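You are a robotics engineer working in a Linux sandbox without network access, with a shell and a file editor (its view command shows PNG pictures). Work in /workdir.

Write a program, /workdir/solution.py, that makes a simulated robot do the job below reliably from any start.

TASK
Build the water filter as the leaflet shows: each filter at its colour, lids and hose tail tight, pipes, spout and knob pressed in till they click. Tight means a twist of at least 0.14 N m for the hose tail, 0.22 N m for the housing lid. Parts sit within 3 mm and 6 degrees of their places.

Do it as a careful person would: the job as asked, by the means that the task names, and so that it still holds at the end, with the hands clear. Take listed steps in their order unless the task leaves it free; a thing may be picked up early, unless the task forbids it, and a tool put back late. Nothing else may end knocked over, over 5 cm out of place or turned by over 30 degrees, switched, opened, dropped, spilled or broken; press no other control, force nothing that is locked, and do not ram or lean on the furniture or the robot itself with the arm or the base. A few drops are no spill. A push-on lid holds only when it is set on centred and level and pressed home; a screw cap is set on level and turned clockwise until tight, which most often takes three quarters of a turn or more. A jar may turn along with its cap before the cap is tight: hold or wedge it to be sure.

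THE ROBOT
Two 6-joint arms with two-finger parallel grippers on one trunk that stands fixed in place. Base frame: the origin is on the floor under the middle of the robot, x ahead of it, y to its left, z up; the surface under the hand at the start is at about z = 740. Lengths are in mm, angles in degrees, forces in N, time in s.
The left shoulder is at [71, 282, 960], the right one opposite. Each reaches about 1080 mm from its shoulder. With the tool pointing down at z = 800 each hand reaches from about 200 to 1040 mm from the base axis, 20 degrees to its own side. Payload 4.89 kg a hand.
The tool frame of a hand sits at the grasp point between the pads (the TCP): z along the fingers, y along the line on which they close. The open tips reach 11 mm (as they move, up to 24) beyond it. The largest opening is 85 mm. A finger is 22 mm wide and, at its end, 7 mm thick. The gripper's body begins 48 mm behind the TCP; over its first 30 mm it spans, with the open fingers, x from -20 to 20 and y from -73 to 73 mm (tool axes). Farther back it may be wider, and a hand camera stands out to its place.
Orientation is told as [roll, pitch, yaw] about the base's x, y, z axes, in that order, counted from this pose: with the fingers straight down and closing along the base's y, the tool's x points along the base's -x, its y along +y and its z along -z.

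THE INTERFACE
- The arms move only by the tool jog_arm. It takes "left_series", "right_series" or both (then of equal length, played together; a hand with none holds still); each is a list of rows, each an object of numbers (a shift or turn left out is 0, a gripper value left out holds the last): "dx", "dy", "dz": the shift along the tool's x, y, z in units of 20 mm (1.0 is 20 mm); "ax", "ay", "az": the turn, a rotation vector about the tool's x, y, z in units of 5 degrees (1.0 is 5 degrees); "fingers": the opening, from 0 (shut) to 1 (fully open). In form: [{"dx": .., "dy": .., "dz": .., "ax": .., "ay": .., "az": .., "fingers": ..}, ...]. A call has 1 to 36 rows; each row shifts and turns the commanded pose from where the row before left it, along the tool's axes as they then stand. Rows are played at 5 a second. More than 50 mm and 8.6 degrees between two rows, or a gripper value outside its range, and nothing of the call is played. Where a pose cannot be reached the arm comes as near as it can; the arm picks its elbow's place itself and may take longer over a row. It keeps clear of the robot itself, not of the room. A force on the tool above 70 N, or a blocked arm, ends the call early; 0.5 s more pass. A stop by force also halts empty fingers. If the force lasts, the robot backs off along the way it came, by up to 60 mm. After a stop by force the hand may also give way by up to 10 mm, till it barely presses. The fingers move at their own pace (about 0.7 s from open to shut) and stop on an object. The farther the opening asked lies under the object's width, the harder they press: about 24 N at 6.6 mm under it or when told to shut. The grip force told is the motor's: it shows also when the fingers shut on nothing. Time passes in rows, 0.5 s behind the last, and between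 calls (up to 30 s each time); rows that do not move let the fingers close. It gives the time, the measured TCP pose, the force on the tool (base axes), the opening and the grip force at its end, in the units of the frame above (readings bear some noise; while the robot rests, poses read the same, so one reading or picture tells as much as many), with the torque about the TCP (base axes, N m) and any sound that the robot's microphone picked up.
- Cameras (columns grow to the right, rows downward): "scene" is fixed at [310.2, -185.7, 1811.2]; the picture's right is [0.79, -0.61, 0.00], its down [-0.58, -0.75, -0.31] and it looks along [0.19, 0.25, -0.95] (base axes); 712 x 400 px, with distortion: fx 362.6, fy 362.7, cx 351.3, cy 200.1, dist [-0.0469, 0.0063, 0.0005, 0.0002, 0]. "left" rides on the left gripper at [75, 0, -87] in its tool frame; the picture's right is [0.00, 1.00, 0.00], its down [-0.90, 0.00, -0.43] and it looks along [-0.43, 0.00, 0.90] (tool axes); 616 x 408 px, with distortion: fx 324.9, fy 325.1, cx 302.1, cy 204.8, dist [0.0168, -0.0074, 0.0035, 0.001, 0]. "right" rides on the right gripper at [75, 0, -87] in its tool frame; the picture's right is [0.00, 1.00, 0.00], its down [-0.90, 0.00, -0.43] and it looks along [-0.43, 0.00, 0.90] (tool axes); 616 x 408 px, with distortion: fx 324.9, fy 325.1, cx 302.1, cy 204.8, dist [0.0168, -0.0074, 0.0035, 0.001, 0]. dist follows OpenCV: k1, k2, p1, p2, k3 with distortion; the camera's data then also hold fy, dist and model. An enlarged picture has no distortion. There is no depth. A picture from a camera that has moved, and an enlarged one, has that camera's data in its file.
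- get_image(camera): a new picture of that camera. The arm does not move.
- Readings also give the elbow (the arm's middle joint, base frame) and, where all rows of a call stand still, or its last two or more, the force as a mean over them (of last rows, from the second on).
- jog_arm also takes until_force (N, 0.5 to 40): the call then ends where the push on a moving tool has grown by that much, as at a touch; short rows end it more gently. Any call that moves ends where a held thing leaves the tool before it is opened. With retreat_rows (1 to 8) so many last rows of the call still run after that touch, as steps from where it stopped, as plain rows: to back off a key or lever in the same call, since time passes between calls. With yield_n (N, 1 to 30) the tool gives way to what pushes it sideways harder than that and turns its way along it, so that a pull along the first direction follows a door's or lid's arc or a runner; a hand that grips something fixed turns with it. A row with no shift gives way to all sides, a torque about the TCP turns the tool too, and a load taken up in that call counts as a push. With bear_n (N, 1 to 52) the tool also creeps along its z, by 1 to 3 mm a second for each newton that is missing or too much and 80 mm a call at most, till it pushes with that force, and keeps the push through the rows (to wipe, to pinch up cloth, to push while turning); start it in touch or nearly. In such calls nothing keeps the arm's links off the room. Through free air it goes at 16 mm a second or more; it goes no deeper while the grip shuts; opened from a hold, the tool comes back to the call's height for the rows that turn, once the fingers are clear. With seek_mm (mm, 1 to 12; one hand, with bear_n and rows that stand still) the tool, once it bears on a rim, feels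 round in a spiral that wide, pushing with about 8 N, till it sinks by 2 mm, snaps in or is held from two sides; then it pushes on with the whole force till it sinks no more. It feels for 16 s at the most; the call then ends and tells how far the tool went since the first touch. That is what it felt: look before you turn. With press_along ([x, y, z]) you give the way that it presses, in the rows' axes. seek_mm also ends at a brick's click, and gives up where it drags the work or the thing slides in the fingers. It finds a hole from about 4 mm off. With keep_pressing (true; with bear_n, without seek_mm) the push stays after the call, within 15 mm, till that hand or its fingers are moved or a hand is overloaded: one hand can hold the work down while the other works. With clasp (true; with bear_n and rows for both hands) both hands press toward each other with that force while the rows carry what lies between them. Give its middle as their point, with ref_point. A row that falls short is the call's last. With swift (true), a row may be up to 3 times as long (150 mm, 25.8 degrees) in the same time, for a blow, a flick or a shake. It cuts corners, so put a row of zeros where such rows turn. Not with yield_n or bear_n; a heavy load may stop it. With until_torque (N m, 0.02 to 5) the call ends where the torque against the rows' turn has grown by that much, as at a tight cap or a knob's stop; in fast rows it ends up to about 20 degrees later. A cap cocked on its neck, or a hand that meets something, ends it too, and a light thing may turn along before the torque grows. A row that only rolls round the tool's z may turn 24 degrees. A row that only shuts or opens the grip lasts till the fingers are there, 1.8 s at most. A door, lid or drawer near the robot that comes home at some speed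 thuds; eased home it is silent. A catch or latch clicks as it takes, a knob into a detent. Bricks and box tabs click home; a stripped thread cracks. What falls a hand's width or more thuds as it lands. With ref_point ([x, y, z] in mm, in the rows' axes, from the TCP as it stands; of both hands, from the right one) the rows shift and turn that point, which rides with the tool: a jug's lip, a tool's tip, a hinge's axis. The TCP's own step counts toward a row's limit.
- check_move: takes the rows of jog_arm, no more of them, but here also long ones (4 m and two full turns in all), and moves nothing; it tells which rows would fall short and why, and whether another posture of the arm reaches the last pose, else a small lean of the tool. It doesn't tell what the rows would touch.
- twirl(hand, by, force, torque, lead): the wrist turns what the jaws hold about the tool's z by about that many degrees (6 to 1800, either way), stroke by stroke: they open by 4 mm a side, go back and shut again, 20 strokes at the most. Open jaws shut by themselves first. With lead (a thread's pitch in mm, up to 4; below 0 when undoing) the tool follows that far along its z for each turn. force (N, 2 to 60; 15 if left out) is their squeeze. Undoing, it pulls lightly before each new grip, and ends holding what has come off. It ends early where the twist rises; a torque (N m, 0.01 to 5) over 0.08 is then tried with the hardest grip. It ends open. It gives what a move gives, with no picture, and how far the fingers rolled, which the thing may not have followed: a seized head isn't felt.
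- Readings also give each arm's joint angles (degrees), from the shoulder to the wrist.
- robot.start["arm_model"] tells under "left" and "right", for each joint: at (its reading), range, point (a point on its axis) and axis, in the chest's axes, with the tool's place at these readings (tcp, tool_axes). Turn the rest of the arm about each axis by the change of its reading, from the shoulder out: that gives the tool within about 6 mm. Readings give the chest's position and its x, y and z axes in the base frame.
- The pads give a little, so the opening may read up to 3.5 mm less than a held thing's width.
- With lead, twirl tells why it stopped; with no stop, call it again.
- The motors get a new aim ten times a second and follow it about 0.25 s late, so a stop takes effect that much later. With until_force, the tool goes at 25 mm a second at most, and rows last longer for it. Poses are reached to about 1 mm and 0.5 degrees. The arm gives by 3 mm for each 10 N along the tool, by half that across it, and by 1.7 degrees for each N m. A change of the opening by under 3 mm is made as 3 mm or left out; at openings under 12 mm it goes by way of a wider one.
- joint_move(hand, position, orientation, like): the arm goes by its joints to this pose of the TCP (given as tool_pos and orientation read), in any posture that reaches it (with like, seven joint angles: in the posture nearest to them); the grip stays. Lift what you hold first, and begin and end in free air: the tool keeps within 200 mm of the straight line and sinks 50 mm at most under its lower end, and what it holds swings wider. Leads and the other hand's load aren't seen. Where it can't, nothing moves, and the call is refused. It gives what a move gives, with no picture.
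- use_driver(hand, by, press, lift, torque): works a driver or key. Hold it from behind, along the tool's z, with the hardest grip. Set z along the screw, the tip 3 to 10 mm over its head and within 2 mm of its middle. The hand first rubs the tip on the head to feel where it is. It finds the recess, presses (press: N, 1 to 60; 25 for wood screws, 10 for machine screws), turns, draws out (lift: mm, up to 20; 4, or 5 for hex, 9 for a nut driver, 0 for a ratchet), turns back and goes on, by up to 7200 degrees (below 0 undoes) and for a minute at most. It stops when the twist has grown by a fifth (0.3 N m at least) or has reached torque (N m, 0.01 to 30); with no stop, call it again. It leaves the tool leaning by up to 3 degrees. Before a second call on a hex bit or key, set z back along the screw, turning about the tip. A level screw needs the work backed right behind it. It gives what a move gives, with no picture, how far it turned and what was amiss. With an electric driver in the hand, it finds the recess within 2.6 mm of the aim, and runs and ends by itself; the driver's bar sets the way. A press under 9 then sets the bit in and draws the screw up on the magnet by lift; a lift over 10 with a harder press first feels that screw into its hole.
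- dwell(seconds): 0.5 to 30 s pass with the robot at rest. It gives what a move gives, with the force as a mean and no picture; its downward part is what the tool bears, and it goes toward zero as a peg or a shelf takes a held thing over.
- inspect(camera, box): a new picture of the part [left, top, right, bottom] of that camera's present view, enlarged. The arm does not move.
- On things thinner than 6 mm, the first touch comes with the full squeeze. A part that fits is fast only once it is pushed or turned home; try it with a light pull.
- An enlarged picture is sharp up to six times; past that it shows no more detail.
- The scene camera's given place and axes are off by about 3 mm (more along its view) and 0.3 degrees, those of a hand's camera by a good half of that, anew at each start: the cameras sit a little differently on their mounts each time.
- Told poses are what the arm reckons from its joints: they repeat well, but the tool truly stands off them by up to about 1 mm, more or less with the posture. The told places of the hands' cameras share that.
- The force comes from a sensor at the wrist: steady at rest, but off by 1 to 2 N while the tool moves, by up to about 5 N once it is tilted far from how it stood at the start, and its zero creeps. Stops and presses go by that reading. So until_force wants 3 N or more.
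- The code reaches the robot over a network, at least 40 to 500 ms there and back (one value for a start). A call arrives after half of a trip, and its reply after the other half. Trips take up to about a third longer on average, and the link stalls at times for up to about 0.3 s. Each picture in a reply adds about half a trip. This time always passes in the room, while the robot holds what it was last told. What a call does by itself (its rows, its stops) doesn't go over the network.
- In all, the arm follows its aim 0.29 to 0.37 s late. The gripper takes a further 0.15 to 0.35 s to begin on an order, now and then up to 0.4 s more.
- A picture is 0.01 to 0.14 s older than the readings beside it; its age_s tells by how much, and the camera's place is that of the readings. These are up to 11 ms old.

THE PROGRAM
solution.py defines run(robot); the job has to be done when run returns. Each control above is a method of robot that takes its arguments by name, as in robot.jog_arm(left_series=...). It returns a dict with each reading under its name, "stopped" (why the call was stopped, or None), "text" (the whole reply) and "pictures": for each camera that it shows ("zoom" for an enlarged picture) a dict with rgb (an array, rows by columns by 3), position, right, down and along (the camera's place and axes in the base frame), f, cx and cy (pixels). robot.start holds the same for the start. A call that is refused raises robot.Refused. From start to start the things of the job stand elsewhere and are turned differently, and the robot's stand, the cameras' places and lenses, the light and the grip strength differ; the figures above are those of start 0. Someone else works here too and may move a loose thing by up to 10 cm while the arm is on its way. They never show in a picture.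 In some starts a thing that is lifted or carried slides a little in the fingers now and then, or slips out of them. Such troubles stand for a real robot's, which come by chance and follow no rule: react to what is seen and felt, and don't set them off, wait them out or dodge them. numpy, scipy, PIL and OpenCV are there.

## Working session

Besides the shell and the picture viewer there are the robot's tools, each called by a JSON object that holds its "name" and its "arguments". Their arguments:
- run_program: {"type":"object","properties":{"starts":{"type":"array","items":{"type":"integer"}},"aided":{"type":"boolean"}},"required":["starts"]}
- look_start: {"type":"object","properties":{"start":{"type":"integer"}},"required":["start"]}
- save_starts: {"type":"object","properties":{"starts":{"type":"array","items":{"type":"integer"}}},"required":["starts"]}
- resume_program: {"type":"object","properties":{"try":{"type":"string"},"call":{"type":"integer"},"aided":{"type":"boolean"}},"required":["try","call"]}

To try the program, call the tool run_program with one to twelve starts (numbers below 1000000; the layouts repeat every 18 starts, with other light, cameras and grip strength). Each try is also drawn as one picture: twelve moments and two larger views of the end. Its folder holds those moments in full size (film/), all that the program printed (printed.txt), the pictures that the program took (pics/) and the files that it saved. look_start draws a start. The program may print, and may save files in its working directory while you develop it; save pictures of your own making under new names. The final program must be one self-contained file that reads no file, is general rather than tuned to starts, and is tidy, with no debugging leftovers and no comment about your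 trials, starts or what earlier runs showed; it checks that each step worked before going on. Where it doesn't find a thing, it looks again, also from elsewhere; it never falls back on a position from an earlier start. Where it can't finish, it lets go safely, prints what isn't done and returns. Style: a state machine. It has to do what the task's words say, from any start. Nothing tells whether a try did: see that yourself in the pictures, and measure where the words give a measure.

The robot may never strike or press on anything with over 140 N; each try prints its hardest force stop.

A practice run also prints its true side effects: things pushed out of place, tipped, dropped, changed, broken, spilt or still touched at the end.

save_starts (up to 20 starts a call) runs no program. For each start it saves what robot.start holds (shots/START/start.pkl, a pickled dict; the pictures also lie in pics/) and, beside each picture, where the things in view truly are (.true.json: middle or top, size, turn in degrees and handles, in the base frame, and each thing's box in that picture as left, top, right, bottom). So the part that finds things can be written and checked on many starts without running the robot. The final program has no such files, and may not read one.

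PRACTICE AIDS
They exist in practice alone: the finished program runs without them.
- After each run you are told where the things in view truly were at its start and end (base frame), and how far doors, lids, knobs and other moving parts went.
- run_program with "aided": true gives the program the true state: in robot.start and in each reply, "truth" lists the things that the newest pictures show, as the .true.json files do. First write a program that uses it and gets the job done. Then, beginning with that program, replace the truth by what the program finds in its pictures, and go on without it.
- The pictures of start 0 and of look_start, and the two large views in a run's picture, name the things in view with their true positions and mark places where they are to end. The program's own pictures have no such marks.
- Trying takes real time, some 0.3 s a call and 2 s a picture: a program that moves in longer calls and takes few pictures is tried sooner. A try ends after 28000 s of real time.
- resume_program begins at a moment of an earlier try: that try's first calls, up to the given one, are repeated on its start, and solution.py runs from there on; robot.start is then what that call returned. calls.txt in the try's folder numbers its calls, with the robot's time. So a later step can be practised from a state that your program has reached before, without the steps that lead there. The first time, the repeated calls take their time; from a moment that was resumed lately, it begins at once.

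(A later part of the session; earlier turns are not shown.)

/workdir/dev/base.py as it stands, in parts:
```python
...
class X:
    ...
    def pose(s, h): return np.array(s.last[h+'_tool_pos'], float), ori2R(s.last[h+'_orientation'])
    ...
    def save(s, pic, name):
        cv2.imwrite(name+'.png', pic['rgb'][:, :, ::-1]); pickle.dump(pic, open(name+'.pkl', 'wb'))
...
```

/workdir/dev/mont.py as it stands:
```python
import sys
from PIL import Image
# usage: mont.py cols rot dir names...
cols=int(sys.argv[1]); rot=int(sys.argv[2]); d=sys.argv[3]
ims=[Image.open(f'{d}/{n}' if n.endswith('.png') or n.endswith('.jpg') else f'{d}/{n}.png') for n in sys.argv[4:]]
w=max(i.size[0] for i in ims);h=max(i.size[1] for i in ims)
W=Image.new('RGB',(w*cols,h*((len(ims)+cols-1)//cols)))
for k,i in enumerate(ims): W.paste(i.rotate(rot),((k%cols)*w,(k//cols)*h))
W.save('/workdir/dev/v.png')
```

View /workdir/dev/v.png

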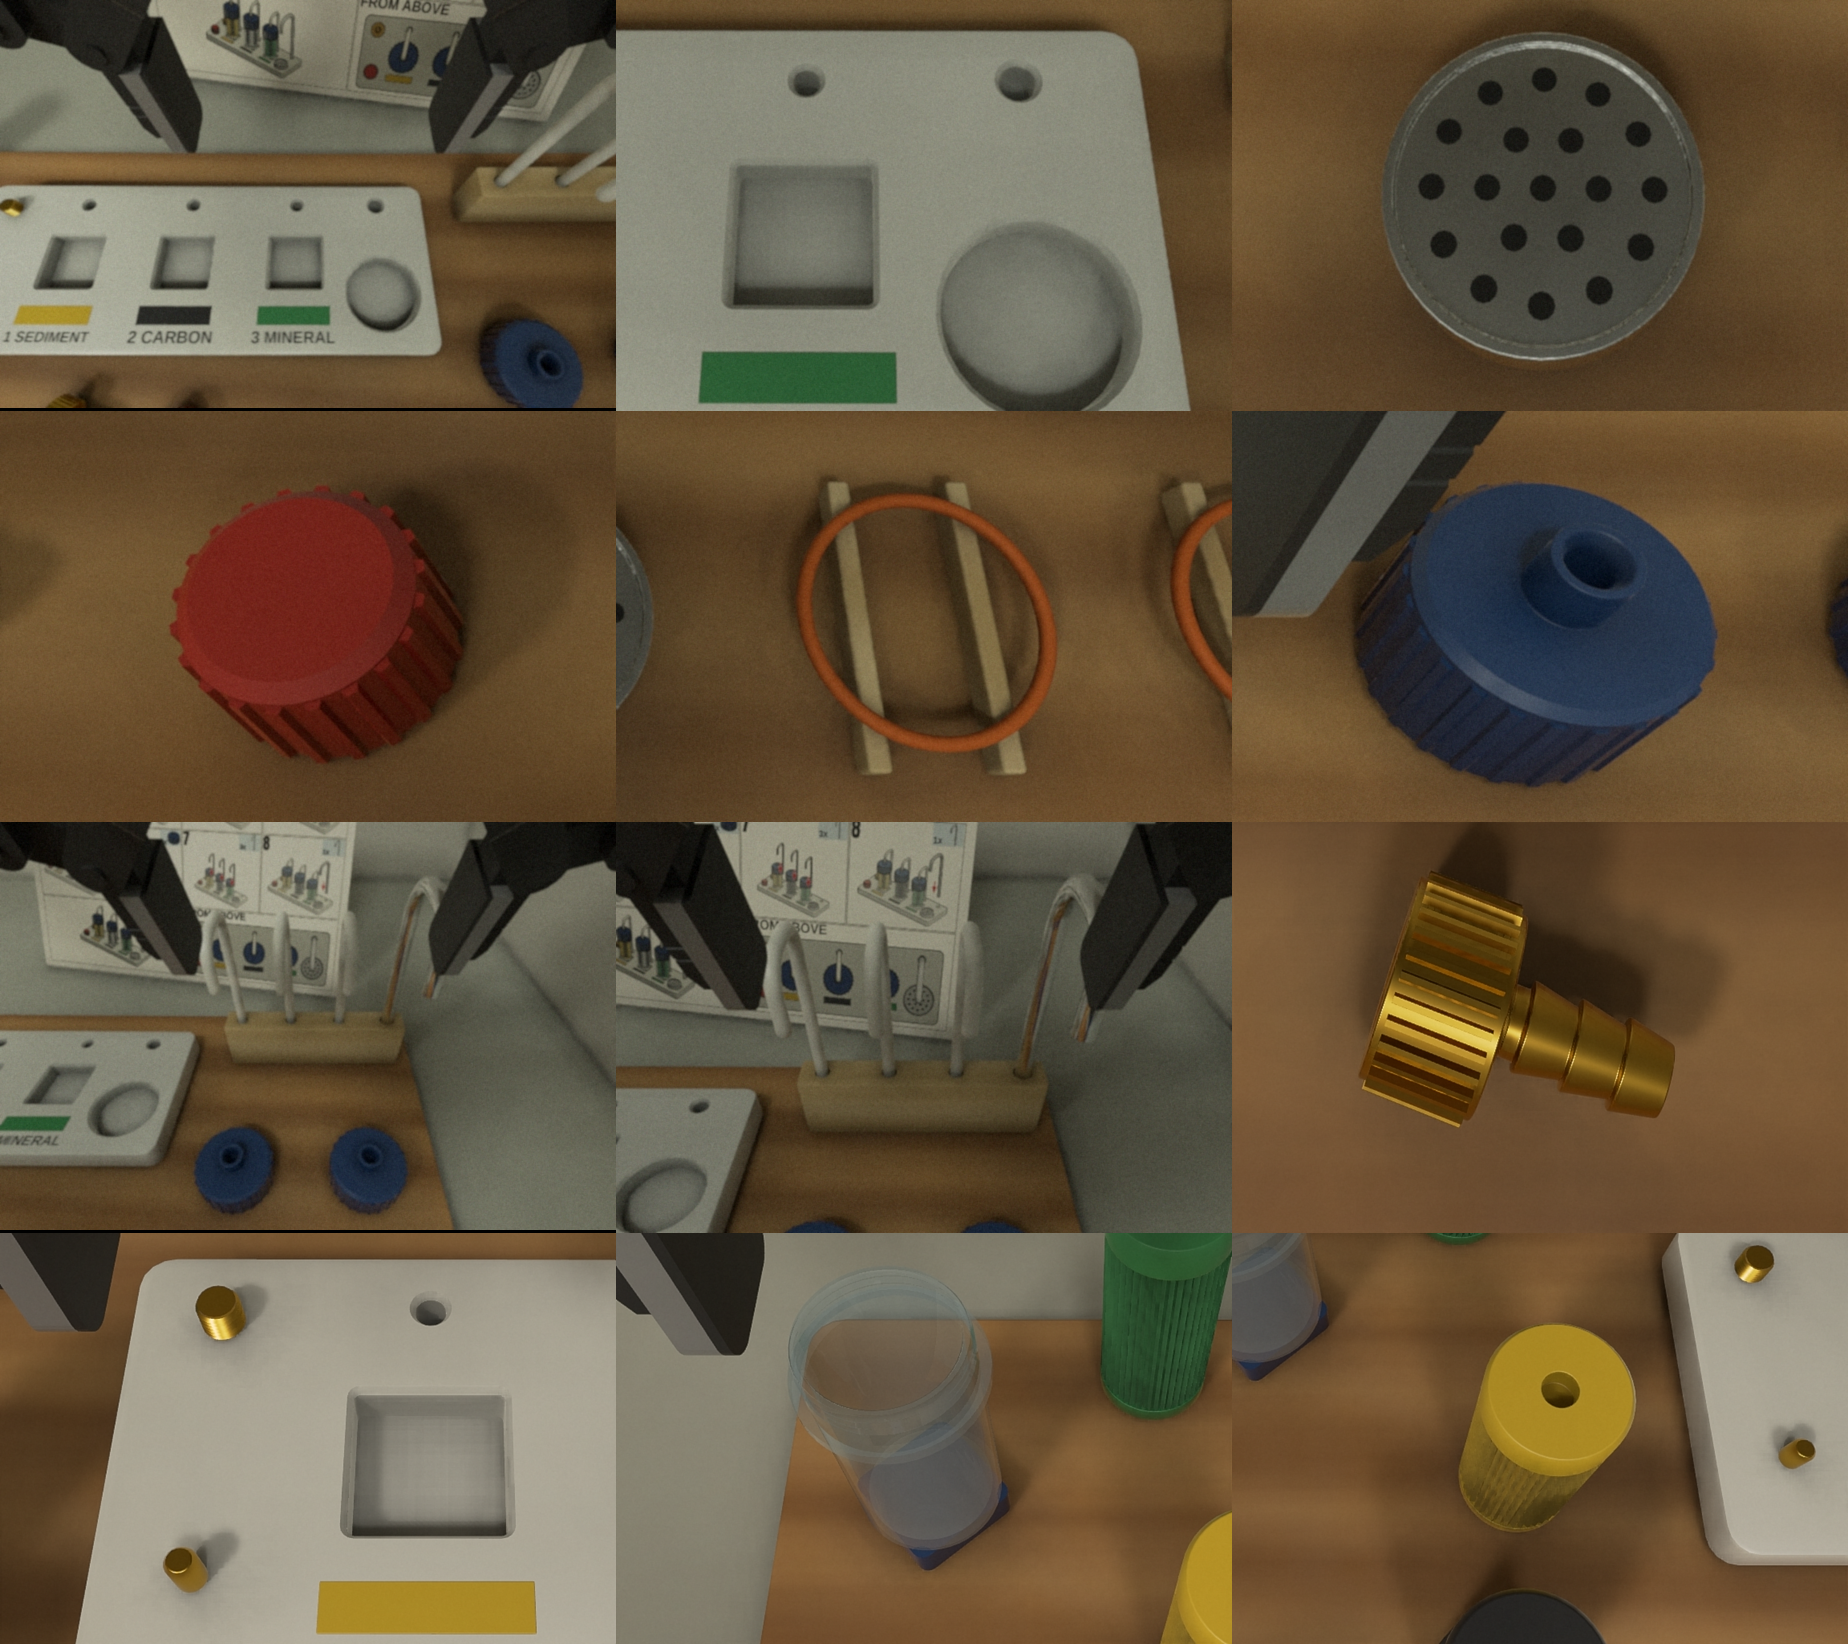

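```bash
cd /workdir; python3 -c "
from PIL import Image
Image.open('runs/004_start0/film.png').crop((0,0,1280,600)).save('dev/v.png')"; sed -n 1,200p runs/004_start0/calls.txt | grep -v -E "jog_arm$|get_image$|inspect$" | head
```

```text
(no output)
```

View /workdir/dev/v.png

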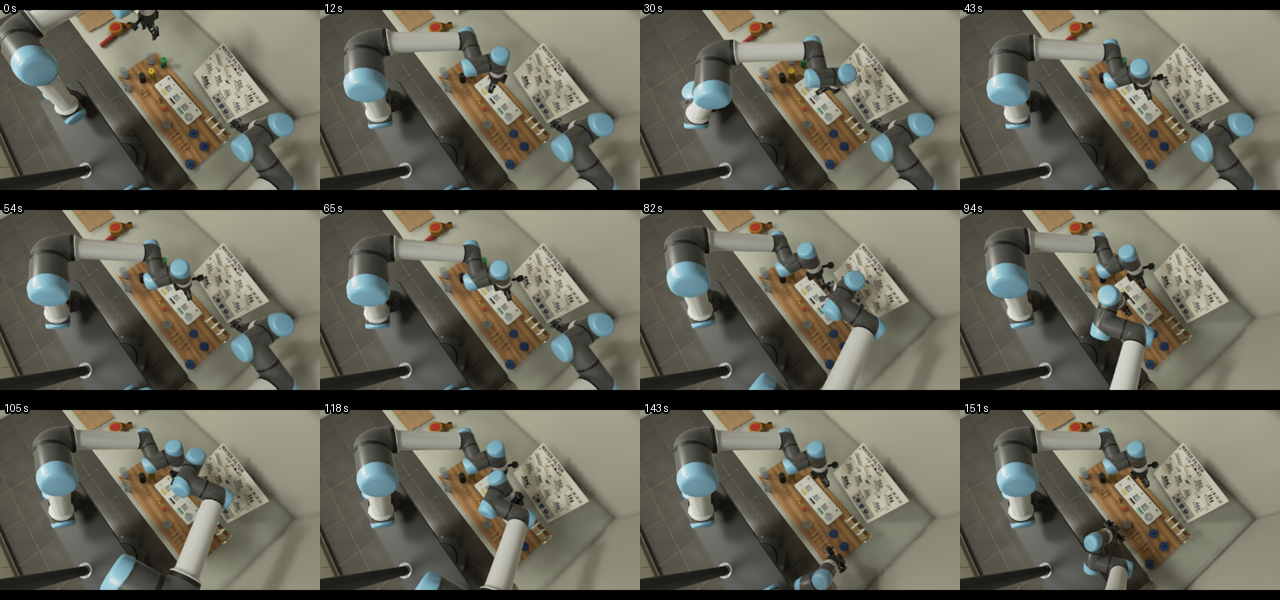

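```bash
mkdir -p /workdir/src; cd /workdir; cat > src/a_geom.py <<'EOF'
import itertools
import math

import cv2
import numpy as np
from scipy import ndimage
from scipy.spatial.transform import Rotation

# ---------------------------------------------------------------- frames

EX, EY, EZ = np.eye(3)
DOWN = np.diag([-1.0, 1.0, -1.0])


def vec(*values):
    return np.array(values, float)


def unit(v):
    return v / np.linalg.norm(v)


def wrap(angle, period=360.0):
    return (angle + period / 2) % period - period / 2


def heading(v):
    return math.degrees(math.atan2(v[1], v[0]))


def bearing(angle):
    return vec(math.cos(math.radians(angle)), math.sin(math.radians(angle)), 0)


def rot(axis, angle=1.0):
    """Rotation matrix of the rotation vector axis * angle, in degrees."""
    return cv2.Rodrigues(np.radians(np.asarray(axis, float) * angle))[0]


def rotvec(R):
    return Rotation.from_matrix(R).as_rotvec(degrees=True)


def swing(a, b):
    """Rotation vector of the shortest turn from direction a to direction b."""
    normal = np.cross(a, b)
    size = np.linalg.norm(normal)
    if size < 1e-9:
        return np.zeros(3) if a @ b > 0 else 180 * unit(np.cross(a, vec(0.6, 0.7, 0.3)))
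    return normal / size * math.degrees(math.atan2(size, a @ b))


class Pose:
    """A rigid frame: origin p and axes R."""

    def __init__(self, p=(0, 0, 0), R=np.eye(3)):
        self.p, self.R = np.array(p, float), np.array(R, float)

    def __call__(self, points):
        return np.asarray(points, float) @ self.R.T + self.p

    def __mul__(self, other):
        return Pose(self(other.p), self.R @ other.R)

    def inv(self):
        return Pose(-self.R.T @ self.p, self.R.T)

    def moved(self, shift):
        return Pose(self.p + shift, self.R)

    def raised(self, dz):
        return self.moved(EZ * dz)

    def at_height(self, z):
        return self.raised(z - self.p[2])

    def backed(self, distance):
        return self.moved(-self.z * distance)

    def turned(self, angle):
        """Turned about the vertical through its origin."""
        return Pose(self.p, rot(EZ, angle) @ self.R)

    @property
    def z(self):
        return self.R[:, 2]

    @property
    def yaw(self):
        return heading(self.R[:, 0])

    @property
    def tilt(self):
        return math.degrees(math.acos(np.clip(self.R[2, 2], -1, 1)))


def upright(p, yaw=0.0):
    return Pose(p, rot(EZ, yaw))


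def tool_pose(p, yaw=0.0, pitch=0.0):
    return Pose(p, rot(EZ, yaw) @ rot(EY, pitch) @ DOWN)


def lean_and_yaw(R):
    """Splits a tool orientation into its lean from straight down and its yaw."""
    lean = swing(-EZ, R[:, 2])
    return lean, heading((rot(lean).T @ R @ DOWN)[:, 0])

EOF
cat > src/b_arm.py <<'EOF'

# ---------------------------------------------------------------- arms

class Trouble(Exception):
    """A step did not work out."""


class Kinematics:
    """Closed-form model of one arm in its elbow-up posture."""

    def __init__(self, model, chest):
        point, axis = np.array(model['point']) + chest, np.array(model['axis'])
        across = axis[1]
        flat = lambda v: np.linalg.norm(v - across * (v @ across))
        self.origin = point[0]
        self.upper = flat(point[3] - point[1])
        self.fore = flat(point[4] - point[3])
        self.link = (point[6] - point[5]) @ unit(np.cross(across, EZ))
        self.offset = (point[5] - point[0]) @ across
        tcp = np.array(model['tcp']) + chest
        self.length = abs((tcp - point[5]) @ axis[6])

    def solve(self, pose):
        """Wrist turn and joint centres for a tool pose; None where it is out of reach."""
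        wrist = pose.p - self.length * pose.z
        d = wrist - self.origin
        radius = math.hypot(d[0], d[1])
        if radius < abs(self.offset) + 60:
            return None
        out = bearing(heading(d) - math.degrees(math.asin(self.offset / radius)))
        side = np.cross(EZ, out)
        link = np.cross(pose.z, side)
        if np.linalg.norm(link) < 0.35:
            return None
        link = unit(link)
        knee = wrist - self.link * link
        r, h = (knee - self.origin) @ out, knee[2] - self.origin[2]
        span = math.hypot(r, h)
        bend = (span ** 2 - self.upper ** 2 - self.fore ** 2) / (2 * self.upper * self.fore)
        if not math.cos(math.radians(155)) < bend < math.cos(math.radians(14)):
            return None
        rise = math.atan2(h, r) + math.acos((span ** 2 + self.upper ** 2 - self.fore ** 2) / (2 * span * self.upper))
        elbow = self.origin + self.upper * (math.cos(rise) * out + math.sin(rise) * EZ)
        ahead = -pose.R[:, 0]
        turn = math.degrees(math.atan2(np.cross(ahead, link) @ pose.z, ahead @ link))
        return turn, np.array([elbow, knee - side * self.offset, knee, wrist])

EOF
cat > dev/k.py <<'EOF'
import sys,pickle
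exec(open('/workdir/src/a_geom.py').read()); exec(open('/workdir/src/b_arm.py').read())
s=pickle.load(open('/workdir/shots/0/start.pkl','rb'))
for h in ['left','right']:
    k=Kinematics(s['arm_model'][h], np.array(s['chest position']))
    print(k.__dict__)
    print(k.solve(tool_pose(s[h+'_tool_pos'])), s[h+'_joint angles'], s[h+'_elbow'])
print(k.solve(tool_pose([759.7,-170.5,1030],0,-24.8)), k.solve(tool_pose([759.7,-170.5,1030],40,0))[0])
EOF
python3 dev/k.py
```

```text
{'origin': array([ 60. , 420.2, 960. ]), 'upper': np.float64(424.9634721139755), 'fore': np.float64(391.93503270228393), 'link': np.float64(100.08134901545807), 'offset': np.float64(-133.99930999999998), 'length': np.float64(242.06549)}
(-4.352218021686141, array([[ 151.82421124,  427.18846246, 1374.86555443],
       [ 541.13837349,  456.81798362, 1340.66549   ],
       [ 551.30724701,  323.20507597, 1340.66549   ],
       [ 651.1       ,  330.8       , 1340.66549   ]])) [-4.4, 12.5, 0.0, 82.5, 95.1, 90.0, -4.4] [152.0, 420.1, 1374.9]
{'origin': array([  60. , -419.8,  960. ]), 'upper': np.float64(424.93601248546037), 'fore': np.float64(392.0608745672423), 'link': np.float64(99.92268709975897), 'offset': np.float64(133.95276000000004), 'length': np.float64(242.03224000000014)}
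(6.788613453131263, array([[ 168.07859217, -432.66580822, 1370.76039682],
       [ 547.24376443, -477.80209555, 1281.83224   ],
       [ 563.07786894, -344.78847578, 1281.83224   ],
       [ 662.3       , -356.6       , 1281.83224   ]])) [-6.7, 14.9, 0.0, 88.2, 103.1, 90.2, -6.7] [168.9, -426.0, 1370.8]
(-9.728953437583627, array([[ 233.14413973, -387.09801062, 1346.68113669],
       [ 593.63637286, -319.01131016, 1208.40141857],
       [ 568.77604602, -187.38568172, 1208.40141857],
       [ 658.17907291, -170.5       , 1249.71141655]])) 30.778712073813608
```

```bash
cd /workdir; cat > dev/x_hand.py <<'EOF'
import pickle
CAM = vec(75,0,-87); ALONG=vec(-0.4317,0,0.902)
class X:
    def __init__(s, robot):
        s.r = robot; s.last = robot.start
        s.k = {h: Kinematics(robot.start['arm_model'][h], np.array(robot.start['chest position'])) for h in ('left','right')}
    def pose(s, h):
        return Pose(s.last[h+'_tool_pos'], Rotation.from_euler('xyz', s.last[h+'_orientation'], degrees=True).as_matrix() @ DOWN)
    def path(s, h, a, b, step=45, astep=8):
        (l0,y0),(l1,y1) = lean_and_yaw(a.R), lean_and_yaw(b.R)
        t0,t1 = s.k[h].solve(a), s.k[h].solve(b)
        assert t1 is not None, 'unreachable'
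        dy = wrap(y1-y0); dy += 360*round((t1[0]-t0[0]-dy)/360)
        n = max(1, math.ceil(max(np.linalg.norm(b.p-a.p)/step, math.hypot(abs(dy), np.linalg.norm(l1-l0))/astep)))
        return [Pose(a.p+(b.p-a.p)*t, rot(l0+(l1-l0)*t) @ rot(EZ, y0+dy*t) @ DOWN) for t in np.arange(1,n+1)/n]
    def rows(s, a, poses):
        out=[]
        for b in poses:
            d = a.inv()*b
            out.append(dict(zip(('dx','dy','dz','ax','ay','az'), map(float, np.r_[d.p/20, rotvec(d.R)/5])))); a=b
        return out
    def jog(s,h,rows,**kw):
        s.last = s.r.jog_arm(**{h+'_series': rows}, **kw); return s.last
    def go(s, h, b, step=45, astep=8, show=False, **kw):
        a = s.pose(h); rows = s.rows(a, s.path(h,a,b,step,astep))
        for i in range(0,len(rows),36): s.jog(h, rows[i:i+36], **kw)
        if show or s.last['stopped']: s.show(h, b)
    def grip(s,h,w,show=True):
        s.jog(h,[{'fingers':float(np.clip(w/85,0,1))}])
        if show: s.show(h)
    def show(s, h, b=None):
        l = s.last; e=''
        if b is not None:
            a=s.pose(h); e=f'err {np.round(a.p-b.p,1)} {np.round(rotvec(a.R@b.R.T),1)}'
        print(h[0], l['time'], l[h+'_tool_pos'], l[h+'_orientation'], 'F', l[h+'_wrist_force'], 'M', l[h+'_moment'], 'op', l[h+'_opening'], l[h+'_finger_force'], l['stopped'] or '', l.get('sound') or '', e)
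    def save(s, pic, name, h):
        pic['tool']=(s.pose(h).p, s.pose(h).R); pic['hand']=h
        cv2.imwrite(name+'.png', pic['rgb'][:, :, ::-1]); pickle.dump(pic, open(name+'.pkl', 'wb'))
    def full(s, h, name):
        s.last = s.r.get_image(camera=h); s.save(s.last['pictures'][h], name, h)
    def zat(s, h, P, size, name):
        d = s.pose(h).inv()(P)-CAM; z=d@ALONG
        uv = vec(302.1+324.9*d[1]/z, 204.8+324.9*(d@vec(-.902,0,-.4317))/z); r=max(34,size/2*324.9/z)
        b = [max(0,uv[0]-1.5*r), max(0,uv[1]-r), min(616,uv[0]+1.5*r), min(408,uv[1]+r)]
        try:
            s.last = s.r.inspect(camera=h, box=[int(v) for v in b]); s.save(s.last['pictures']['zoom'], name, h)
        except s.r.Refused as e: print(name, e)
    def look(s, h, P, dist, yaw, pitch, **kw):
        R = tool_pose((0,0,0),yaw,pitch).R
        s.go(h, Pose(vec(*P) - R@ALONG*dist - R@CAM, R), **kw)
        s.jog(h,[{}])
EOF
cat > dev/e1.py <<'EOF'
def run(robot):
    x = X(robot)
    C=[640,-10,770]
    x.go('right', tool_pose([500,-450,1080]))
    for h in ['left','right']:
        for k,(yaw,pitch,d) in enumerate([(0,0,330),(0,25,300),(-60,0,330),(-90,15,320),(0,-15,400),(60,0,330),(90,15,320)]):
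            if h=='right' and k==0: x.go('left',tool_pose([500,450,1080]))
            x.look(h,C,d,yaw,pitch); x.full(h,f'B{h[0]}{k}')
        x.look(h,C,330,0,0)
        if h=='left':
            for k,P in enumerate([[650,110,770],[640,30,770],[640,-50,770],[640,-120,770]]):
                x.look(h,P,250,0,25); x.zat(h,P,130,f'T{k}')
            x.look(h,[650,130,775],220,0,0)
            x.look(h,[650,130,775],230,0,-35); x.zat(h,[650,130,775],70,'S0')
            x.zat(h,[524,77,763],50,'S1')
            x.go(h,tool_pose([520,130,980],0,-30))
            x.look(h,[662,352,802],300,5,-25); x.zat(h,[662,352,802],130,'H0'); x.zat(h,[662,352,840],50,'H1');x.zat(h,[662,352,760],50,'H2');x.zat(h,[598,255,798],120,'H3')
            x.look(h,[662,352,854],200,0,25); x.zat(h,[662,352,854],70,'H4')
            b=tool_pose([600,300,950])
            for i in range(4): x.go(h,b,show=True)
            x.jog(h,[{}]); x.show(h,b)
            for i in range(3): x.jog(h,[{'dy':0.015}]); x.show(h,b)
            for i in range(3): x.jog(h,[{'dy':-0.015}]); x.show(h,b)
    h='right'
    x.go('left',tool_pose([450,150,950],-90))
    x.look(h,[450,150,1010],400,90,-45); x.full(h,'G0')
    x.grip('left',40); x.full(h,'G1')
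    x.grip('left',0); x.full(h,'G2')
    x.grip('left',85);
    x.go('left',tool_pose([450,150,950],0)); x.full(h,'G3')
    x.go('left',tool_pose([500,450,1080]))
    x.look(h,[661,-290,850],330,0,-10)
    x.look(h,[661,-290,850],300,-70,-35); x.zat(h,[661,-290,850],230,'P0')
    x.look(h,[661,-290,850],330,0,-10)
    x.look(h,[661,-290,850],300,50,-35); x.zat(h,[661,-290,850],230,'P1')
    x.look(h,[661,-290,850],300,0,-35); x.zat(h,[661,-290,850],230,'P2')
    x.look(h,[661,-290,910],200,0,25); x.zat(h,[661,-290,910],150,'P3')
    x.look(h,[561,-330,770],240,0,0); 
    x.look(h,[561,-330,770],220,0,-35); x.zat(h,[561,-330,770],70,'L0')
    x.look(h,[466,-80,763],220,0,-30); x.zat(h,[466,-80,763],70,'C0'); x.zat(h,[519,9,760],40,'K0'); x.zat(h,[466,-168,760],70,'R0')
EOF
cat src/a_geom.py src/b_arm.py dev/x_hand.py dev/e1.py > solution.py
```

```text
(no output)
```

{"name": "run_program", "arguments": {"starts": [0]}}

```text
start 0: the program crashed; ended at 7 s after 4 calls; force stops 0; side effects: none; picture: runs/005_start0/film.png
truly, at the start (base frame, mm): drip cup middle [464.0, -80.0, 763.0], turned 149.0 degrees; filter housing middle [662.0, 352.0, 802.0], turned -139.0 degrees; sediment filter middle [598.0, 255.0, 798.0], turned 144.0 degrees; housing seal middle [481.0, 185.0, 761.0], turned -90.0 degrees; filter housing middle [409.0, 281.0, 802.0], turned -50.0 degrees; carbon filter middle [528.0, 268.0, 798.0], turned -90.0 degrees; housing seal middle [466.0, -168.0, 761.0], turned -90.0 degrees; filter housing middle [451.0, 375.0, 802.0], turned -142.0 degrees; mineral filter middle [717.0, 272.0, 798.0], turned 130.0 degrees; housing seal middle [466.0, -252.0, 761.0], turned -90.0 degrees; hose tail middle [524.0, 77.0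, 763.0], turned -111.0 degrees; flow knob middle [519.0, 9.0, 760.0], turned -19.0 degrees; housing lid middle [561.0, -230.0, 768.0], turned -90.0 degrees; link pipe middle [661.0, -221.0, 835.0], turned -90.0 degrees; housing lid middle [561.0, -330.0, 768.0], turned -90.0 degrees; link pipe middle [661.0, -267.0, 835.0], turned -90.0 degrees
truly, at the end (base frame, mm): drip cup middle [464.0, -80.0, 763.0], turned 149.0 degrees; filter housing middle [662.0, 352.0, 802.0], turned -139.0 degrees; sediment filter middle [598.0, 255.0, 798.0], turned 144.0 degrees; housing seal middle [481.0, 185.0, 761.0], turned -90.0 degrees; filter housing middle [409.0, 281.0, 802.0], turned -50.0 degrees; carbon filter middle [528.0, 268.0, 798.0], turned -90.0 degrees; housing seal middle [466.0, -168.0, 761.0], turned -90.0 degrees; filter housing middle [451.0, 375.0, 802.0], turned -142.0 degrees; mineral filter middle [717.0, 272.0, 798.0], turned 130.0 degrees; housing seal middle [466.0, -252.0, 761.0], turned -90.0 degrees; hose tail middle [524.0, 77.0, 763.0], turned -111.0 degrees; flow knob middle [519.0, 9.0, 760.0], turned -19.0 degrees; housing lid middle [561.0, -230.0, 768.0], turned -90.0 degrees; link pipe middle [661.0, -221.0, 835.0], turned -90.0 degrees; housing lid middle [561.0, -330.0, 768.0], turned -90.0 degrees; link pipe middle [661.0, -267.0, 835.0], turned -90.0 degrees
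Traceback (most recent call last):
  File "solution.py", line 215, in run
    x.look(h,C,d,yaw,pitch); x.full(h,f'B{h[0]}{k}')
                             ~~~~~~^^^^^^^^^^^^^^^^^
  File "solution.py", line 196, in full
    s.last = s.r.get_image(camera=h); s.save(s.last['pictures'][h], name, h)
                                      ~~~~~~^^^^^^^^^^^^^^^^^^^^^^^^^^^^^^^^
  File "solution.py", line 193, in save
    pic['tool']=(s.pose(h).p, s.pose(h).R); pic['hand']=h
                 ~~~~~~^^^
  File "solution.py", line 164, in pose
    return Pose(s.last[h+'_tool_pos'], Rotation.from_euler('xyz', s.last[h+'_orientation'], degrees=True).as_matrix() @ DOWN)
                ~~~~~~^^^^^^^^^^^^^^^
KeyError: 'left_tool_pos'
```

```bash
cd /workdir; sed -i "s/s.last = s.r.get_image(camera=h); s.save(s.last\['pictures'\]\[h\], name, h)/s.save(s.r.get_image(camera=h)['pictures'][h], name, h)/; s/s.last = s.r.inspect(camera=h, box=\[int(v) for v in b\]); s.save(s.last\['pictures'\]\['zoom'\], name, h)/s.save(s.r.inspect(camera=h, box=[int(v) for v in b])['pictures']['zoom'], name, h)/" dev/x_hand.py; cat src/a_geom.py src/b_arm.py dev/x_hand.py dev/e1.py > solution.py
```

```text
(no output)
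```

{"name": "run_program", "arguments": {"starts": [0]}}

```text
start 0: the program crashed; ended at 52 s after 33 calls; force stops 0; side effects: none; picture: runs/006_start0/film.png
truly, at the start (base frame, mm): drip cup middle [464.0, -80.0, 763.0], turned 149.0 degrees; filter housing middle [662.0, 352.0, 802.0], turned -139.0 degrees; sediment filter middle [598.0, 255.0, 798.0], turned 144.0 degrees; housing seal middle [481.0, 185.0, 761.0], turned -90.0 degrees; filter housing middle [409.0, 281.0, 802.0], turned -50.0 degrees; carbon filter middle [528.0, 268.0, 798.0], turned -90.0 degrees; housing seal middle [466.0, -168.0, 761.0], turned -90.0 degrees; filter housing middle [451.0, 375.0, 802.0], turned -142.0 degrees; mineral filter middle [717.0, 272.0, 798.0], turned 130.0 degrees; housing seal middle [466.0, -252.0, 761.0], turned -90.0 degrees; hose tail middle [524.0, 77.0, 763.0], turned -111.0 degrees; flow knob middle [519.0, 9.0, 760.0], turned -19.0 degrees; housing lid middle [561.0, -230.0, 768.0], turned -90.0 degrees; link pipe middle [661.0, -221.0, 835.0], turned -90.0 degrees; housing lid middle [561.0, -330.0, 768.0], turned -90.0 degrees; link pipe middle [661.0, -267.0, 835.0], turned -90.0 degrees
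truly, at the end (base frame, mm): drip cup middle [464.0, -80.0, 763.0], turned 149.0 degrees; filter housing middle [662.0, 352.0, 802.0], turned -139.0 degrees; sediment filter middle [598.0, 255.0, 798.0], turned 144.0 degrees; housing seal middle [481.0, 185.0, 761.0], turned -90.0 degrees; filter housing middle [409.0, 281.0, 802.0], turned -50.0 degrees; carbon filter middle [528.0, 268.0, 798.0], turned -90.0 degrees; housing seal middle [466.0, -168.0, 761.0], turned -90.0 degrees; filter housing middle [451.0, 375.0, 802.0], turned -142.0 degrees; mineral filter middle [717.0, 272.0, 798.0], turned 130.0 degrees; housing seal middle [466.0, -252.0, 761.0], turned -90.0 degrees; hose tail middle [524.0, 77.0, 763.0], turned -111.0 degrees; flow knob middle [519.0, 9.0, 760.0], turned -19.0 degrees; housing lid middle [561.0, -230.0, 768.0], turned -90.0 degrees; link pipe middle [661.0, -221.0, 835.0], turned -90.0 degrees; housing lid middle [561.0, -330.0, 768.0], turned -90.0 degrees; link pipe middle [661.0, -267.0, 835.0], turned -90.0 degrees
Traceback (most recent call last):
  File "solution.py", line 219, in run
    x.look(h,P,250,0,25); x.zat(h,P,130,f'T{k}')
    ~~~~~~^^^^^^^^^^^^^^
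  File "solution.py", line 206, in look
    s.go(h, Pose(vec(*P) - R@ALONG*dist - R@CAM, R), **kw)
    ~~~~^^^^^^^^^^^^^^^^^^^^^^^^^^^^^^^^^^^^^^^^^^^^^^^^^^
  File "solution.py", line 181, in go
    a = s.pose(h); rows = s.rows(a, s.path(h,a,b,step,astep))
                                    ~~~~~~^^^^^^^^^^^^^^^^^^
  File "solution.py", line 168, in path
    assert t1 is not None, 'unreachable'
           ^^^^^^^^^^^^^^
AssertionError: unreachable
```

```bash
cd /workdir; python3 - <<'EOF'
s=open('dev/e1.py').read()
s=s.replace("""        if h=='left':
            for k,P in enumerate([[650,110,770],[640,30,770],[640,-50,770],[640,-120,770]]):
                x.look(h,P,250,0,25); x.zat(h,P,130,f'T{k}')
""","""        for k,P in enumerate([[650,110,770],[640,30,770]] if h=='left' else [[640,-40,770],[640,-110,770]]):
            x.look(h,P,250,0,25); x.zat(h,P,130,f'T{h[0]}{k}')
        if h=='left':
""")
open('dev/e1.py','w').write(s)
EOF
sed -i "s/assert t1 is not None, 'unreachable'/if t1 is None: print('UNREACHABLE', b.p); return [a]/" dev/x_hand.py
cat src/a_geom.py src/b_arm.py dev/x_hand.py dev/e1.py > solution.py
```

```text
(no output)
```

{"name": "run_program", "arguments": {"starts": [0]}}

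```text
start 0: the program ran to its end; ended at 202 s after 125 calls; force stops 0; side effects: none; picture: runs/007_start0/film.png
truly, at the start (base frame, mm): drip cup middle [464.0, -80.0, 763.0], turned 149.0 degrees; filter housing middle [662.0, 352.0, 802.0], turned -139.0 degrees; sediment filter middle [598.0, 255.0, 798.0], turned 144.0 degrees; housing seal middle [481.0, 185.0, 761.0], turned -90.0 degrees; filter housing middle [409.0, 281.0, 802.0], turned -50.0 degrees; carbon filter middle [528.0, 268.0, 798.0], turned -90.0 degrees; housing seal middle [466.0, -168.0, 761.0], turned -90.0 degrees; filter housing middle [451.0, 375.0, 802.0], turned -142.0 degrees; mineral filter middle [717.0, 272.0, 798.0], turned 130.0 degrees; housing seal middle [466.0, -252.0, 761.0], turned -90.0 degrees; hose tail middle [524.0, 77.0, 763.0], turned -111.0 degrees; flow knob middle [519.0, 9.0, 760.0], turned -19.0 degrees; housing lid middle [561.0, -230.0, 768.0], turned -90.0 degrees; link pipe middle [661.0, -221.0, 835.0], turned -90.0 degrees; housing lid middle [561.0, -330.0, 768.0], turned -90.0 degrees; link pipe middle [661.0, -267.0, 835.0], turned -90.0 degrees
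truly, at the end (base frame, mm): drip cup middle [464.0, -80.0, 763.0], turned 149.0 degrees; filter housing middle [662.0, 352.0, 802.0], turned -139.0 degrees; sediment filter middle [598.0, 255.0, 798.0], turned 144.0 degrees; housing seal middle [481.0, 185.0, 761.0], turned -90.0 degrees; filter housing middle [409.0, 281.0, 802.0], turned -50.0 degrees; carbon filter middle [528.0, 268.0, 798.0], turned -90.0 degrees; housing seal middle [466.0, -168.0, 761.0], turned -90.0 degrees; filter housing middle [451.0, 375.0, 802.0], turned -142.0 degrees; mineral filter middle [717.0, 272.0, 798.0], turned 130.0 degrees; housing seal middle [466.0, -252.0, 761.0], turned -90.0 degrees; hose tail middle [524.0, 77.0, 763.0], turned -111.0 degrees; flow knob middle [519.0, 9.0, 760.0], turned -19.0 degrees; housing lid middle [561.0, -230.0, 768.0], turned -90.0 degrees; link pipe middle [661.0, -221.0, 835.0], turned -90.0 degrees; housing lid middle [561.0, -330.0, 768.0], turned -90.0 degrees; link pipe middle [661.0, -267.0, 835.0], turned -90.0 degrees
l 71.1 [599.8, 300.0, 950.0] [0.0, -0.1, 0.1] F [0.6, -0.2, 0.0] M [0.04, 0.08, 0.02] op 85.3 0.0   err [-0.2  0.   0. ] [ 0.  -0.1  0.1]
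l 72.5 [599.8, 299.8, 950.4] [-0.1, -0.1, 0.0] F [0.7, -0.2, 0.3] M [0.04, 0.1, 0.02] op 85.3 0.0   err [-0.2 -0.2  0.4] [-0.1 -0.1 -0. ]
l 73.8 [600.0, 299.7, 949.6] [0.2, 0.3, 0.0] F [-0.4, 0.0, 0.1] M [0.02, -0.06, 0.02] op 85.3 0.0   err [ 0.  -0.3 -0.4] [ 0.2  0.3 -0. ]
l 75.2 [600.2, 300.6, 950.4] [-0.1, -0.1, 0.0] F [0.1, 0.1, -0.3] M [-0.01, 0.01, 0.01] op 85.3 0.1   err [0.2 0.6 0.4] [-0.1 -0.1 -0. ]
l 76.6 [600.2, 300.6, 950.4] [-0.1, -0.1, 0.0] F [-0.1, 0.0, 0.0] M [0.01, -0.02, 0.02] op 85.3 0.1   err [0.2 0.6 0.4] [-0.1 -0.1 -0. ]
l 77.9 [600.2, 300.6, 950.4] [-0.1, -0.1, 0.0] F [0.1, -0.2, -0.2] M [0.04, 0.01, 0.01] op 85.3 0.1   err [0.2 0.6 0.4] [-0.1 -0.1 -0. ]
l 79.3 [600.2, 300.6, 950.4] [-0.1, -0.1, 0.0] F [0.1, 0.1, 0.1] M [-0.02, 0.02, 0.01] op 85.3 0.0   err [0.2 0.6 0.4] [-0.1 -0.1 -0. ]
l 80.7 [600.2, 300.6, 950.4] [-0.1, -0.1, 0.0] F [-0.3, -0.1, -0.1] M [0.03, -0.04, 0.02] op 85.3 0.0   err [0.2 0.6 0.4] [-0.1 -0.1 -0. ]
l 82.0 [600.2, 300.6, 950.4] [-0.1, -0.1, 0.0] F [0.1, 0.2, 0.1] M [-0.03, 0.02, 0.02] op 85.3 0.0   err [0.2 0.6 0.4] [-0.1 -0.1 -0. ]
l 83.4 [600.2, 300.6, 950.4] [-0.1, -0.1, 0.0] F [0.2, -0.3, 0.5] M [0.04, 0.03, 0.02] op 85.3 0.0   err [0.2 0.6 0.4] [-0.1 -0.1 -0. ]
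l 84.7 [600.2, 300.6, 950.4] [-0.1, -0.1, 0.0] F [0.1, -0.2, 0.1] M [0.04, 0.01, 0.01] op 85.3 0.0   err [0.2 0.6 0.4] [-0.1 -0.1 -0. ]
l 146.0 [450.1, 150.1, 950.1] [-0.3, 0.2, -89.8] F [-0.3, -0.3, 0.7] M [0.04, -0.02, 0.02] op 39.6 0.0   
l 148.7 [450.1, 150.1, 950.1] [-0.3, 0.2, -89.8] F [-0.1, 0.1, 0.6] M [0.0, 0.0, 0.02] op 0.0 19.2   
l 151.7 [450.1, 150.1, 950.1] [-0.3, 0.2, -89.8] F [-0.3, 0.0, 0.1] M [0.01, -0.03, 0.02] op 85.3 0.0   
r 176.9 [562.2, -366.3, 985.0] [3.3, -29.3, 40.9] F [-1.1, -0.7, 1.3] M [0.03, -0.1, 0.0] op 85.3 0.1 stopped in row 8 (right hand): the arm was blocked (forearm on something outside); the commanded pose is now the measured one  err [-2.4 38.6 15.9] [-2.1  6.  -7.3]
```

```bash
cd /workdir; python3 dev/mont.py 3 180 runs/007_start0 S0 H0 H1 H2 H3 H4 P0 P3 L0 C0 G0 G3
```

```text
(no output)
```

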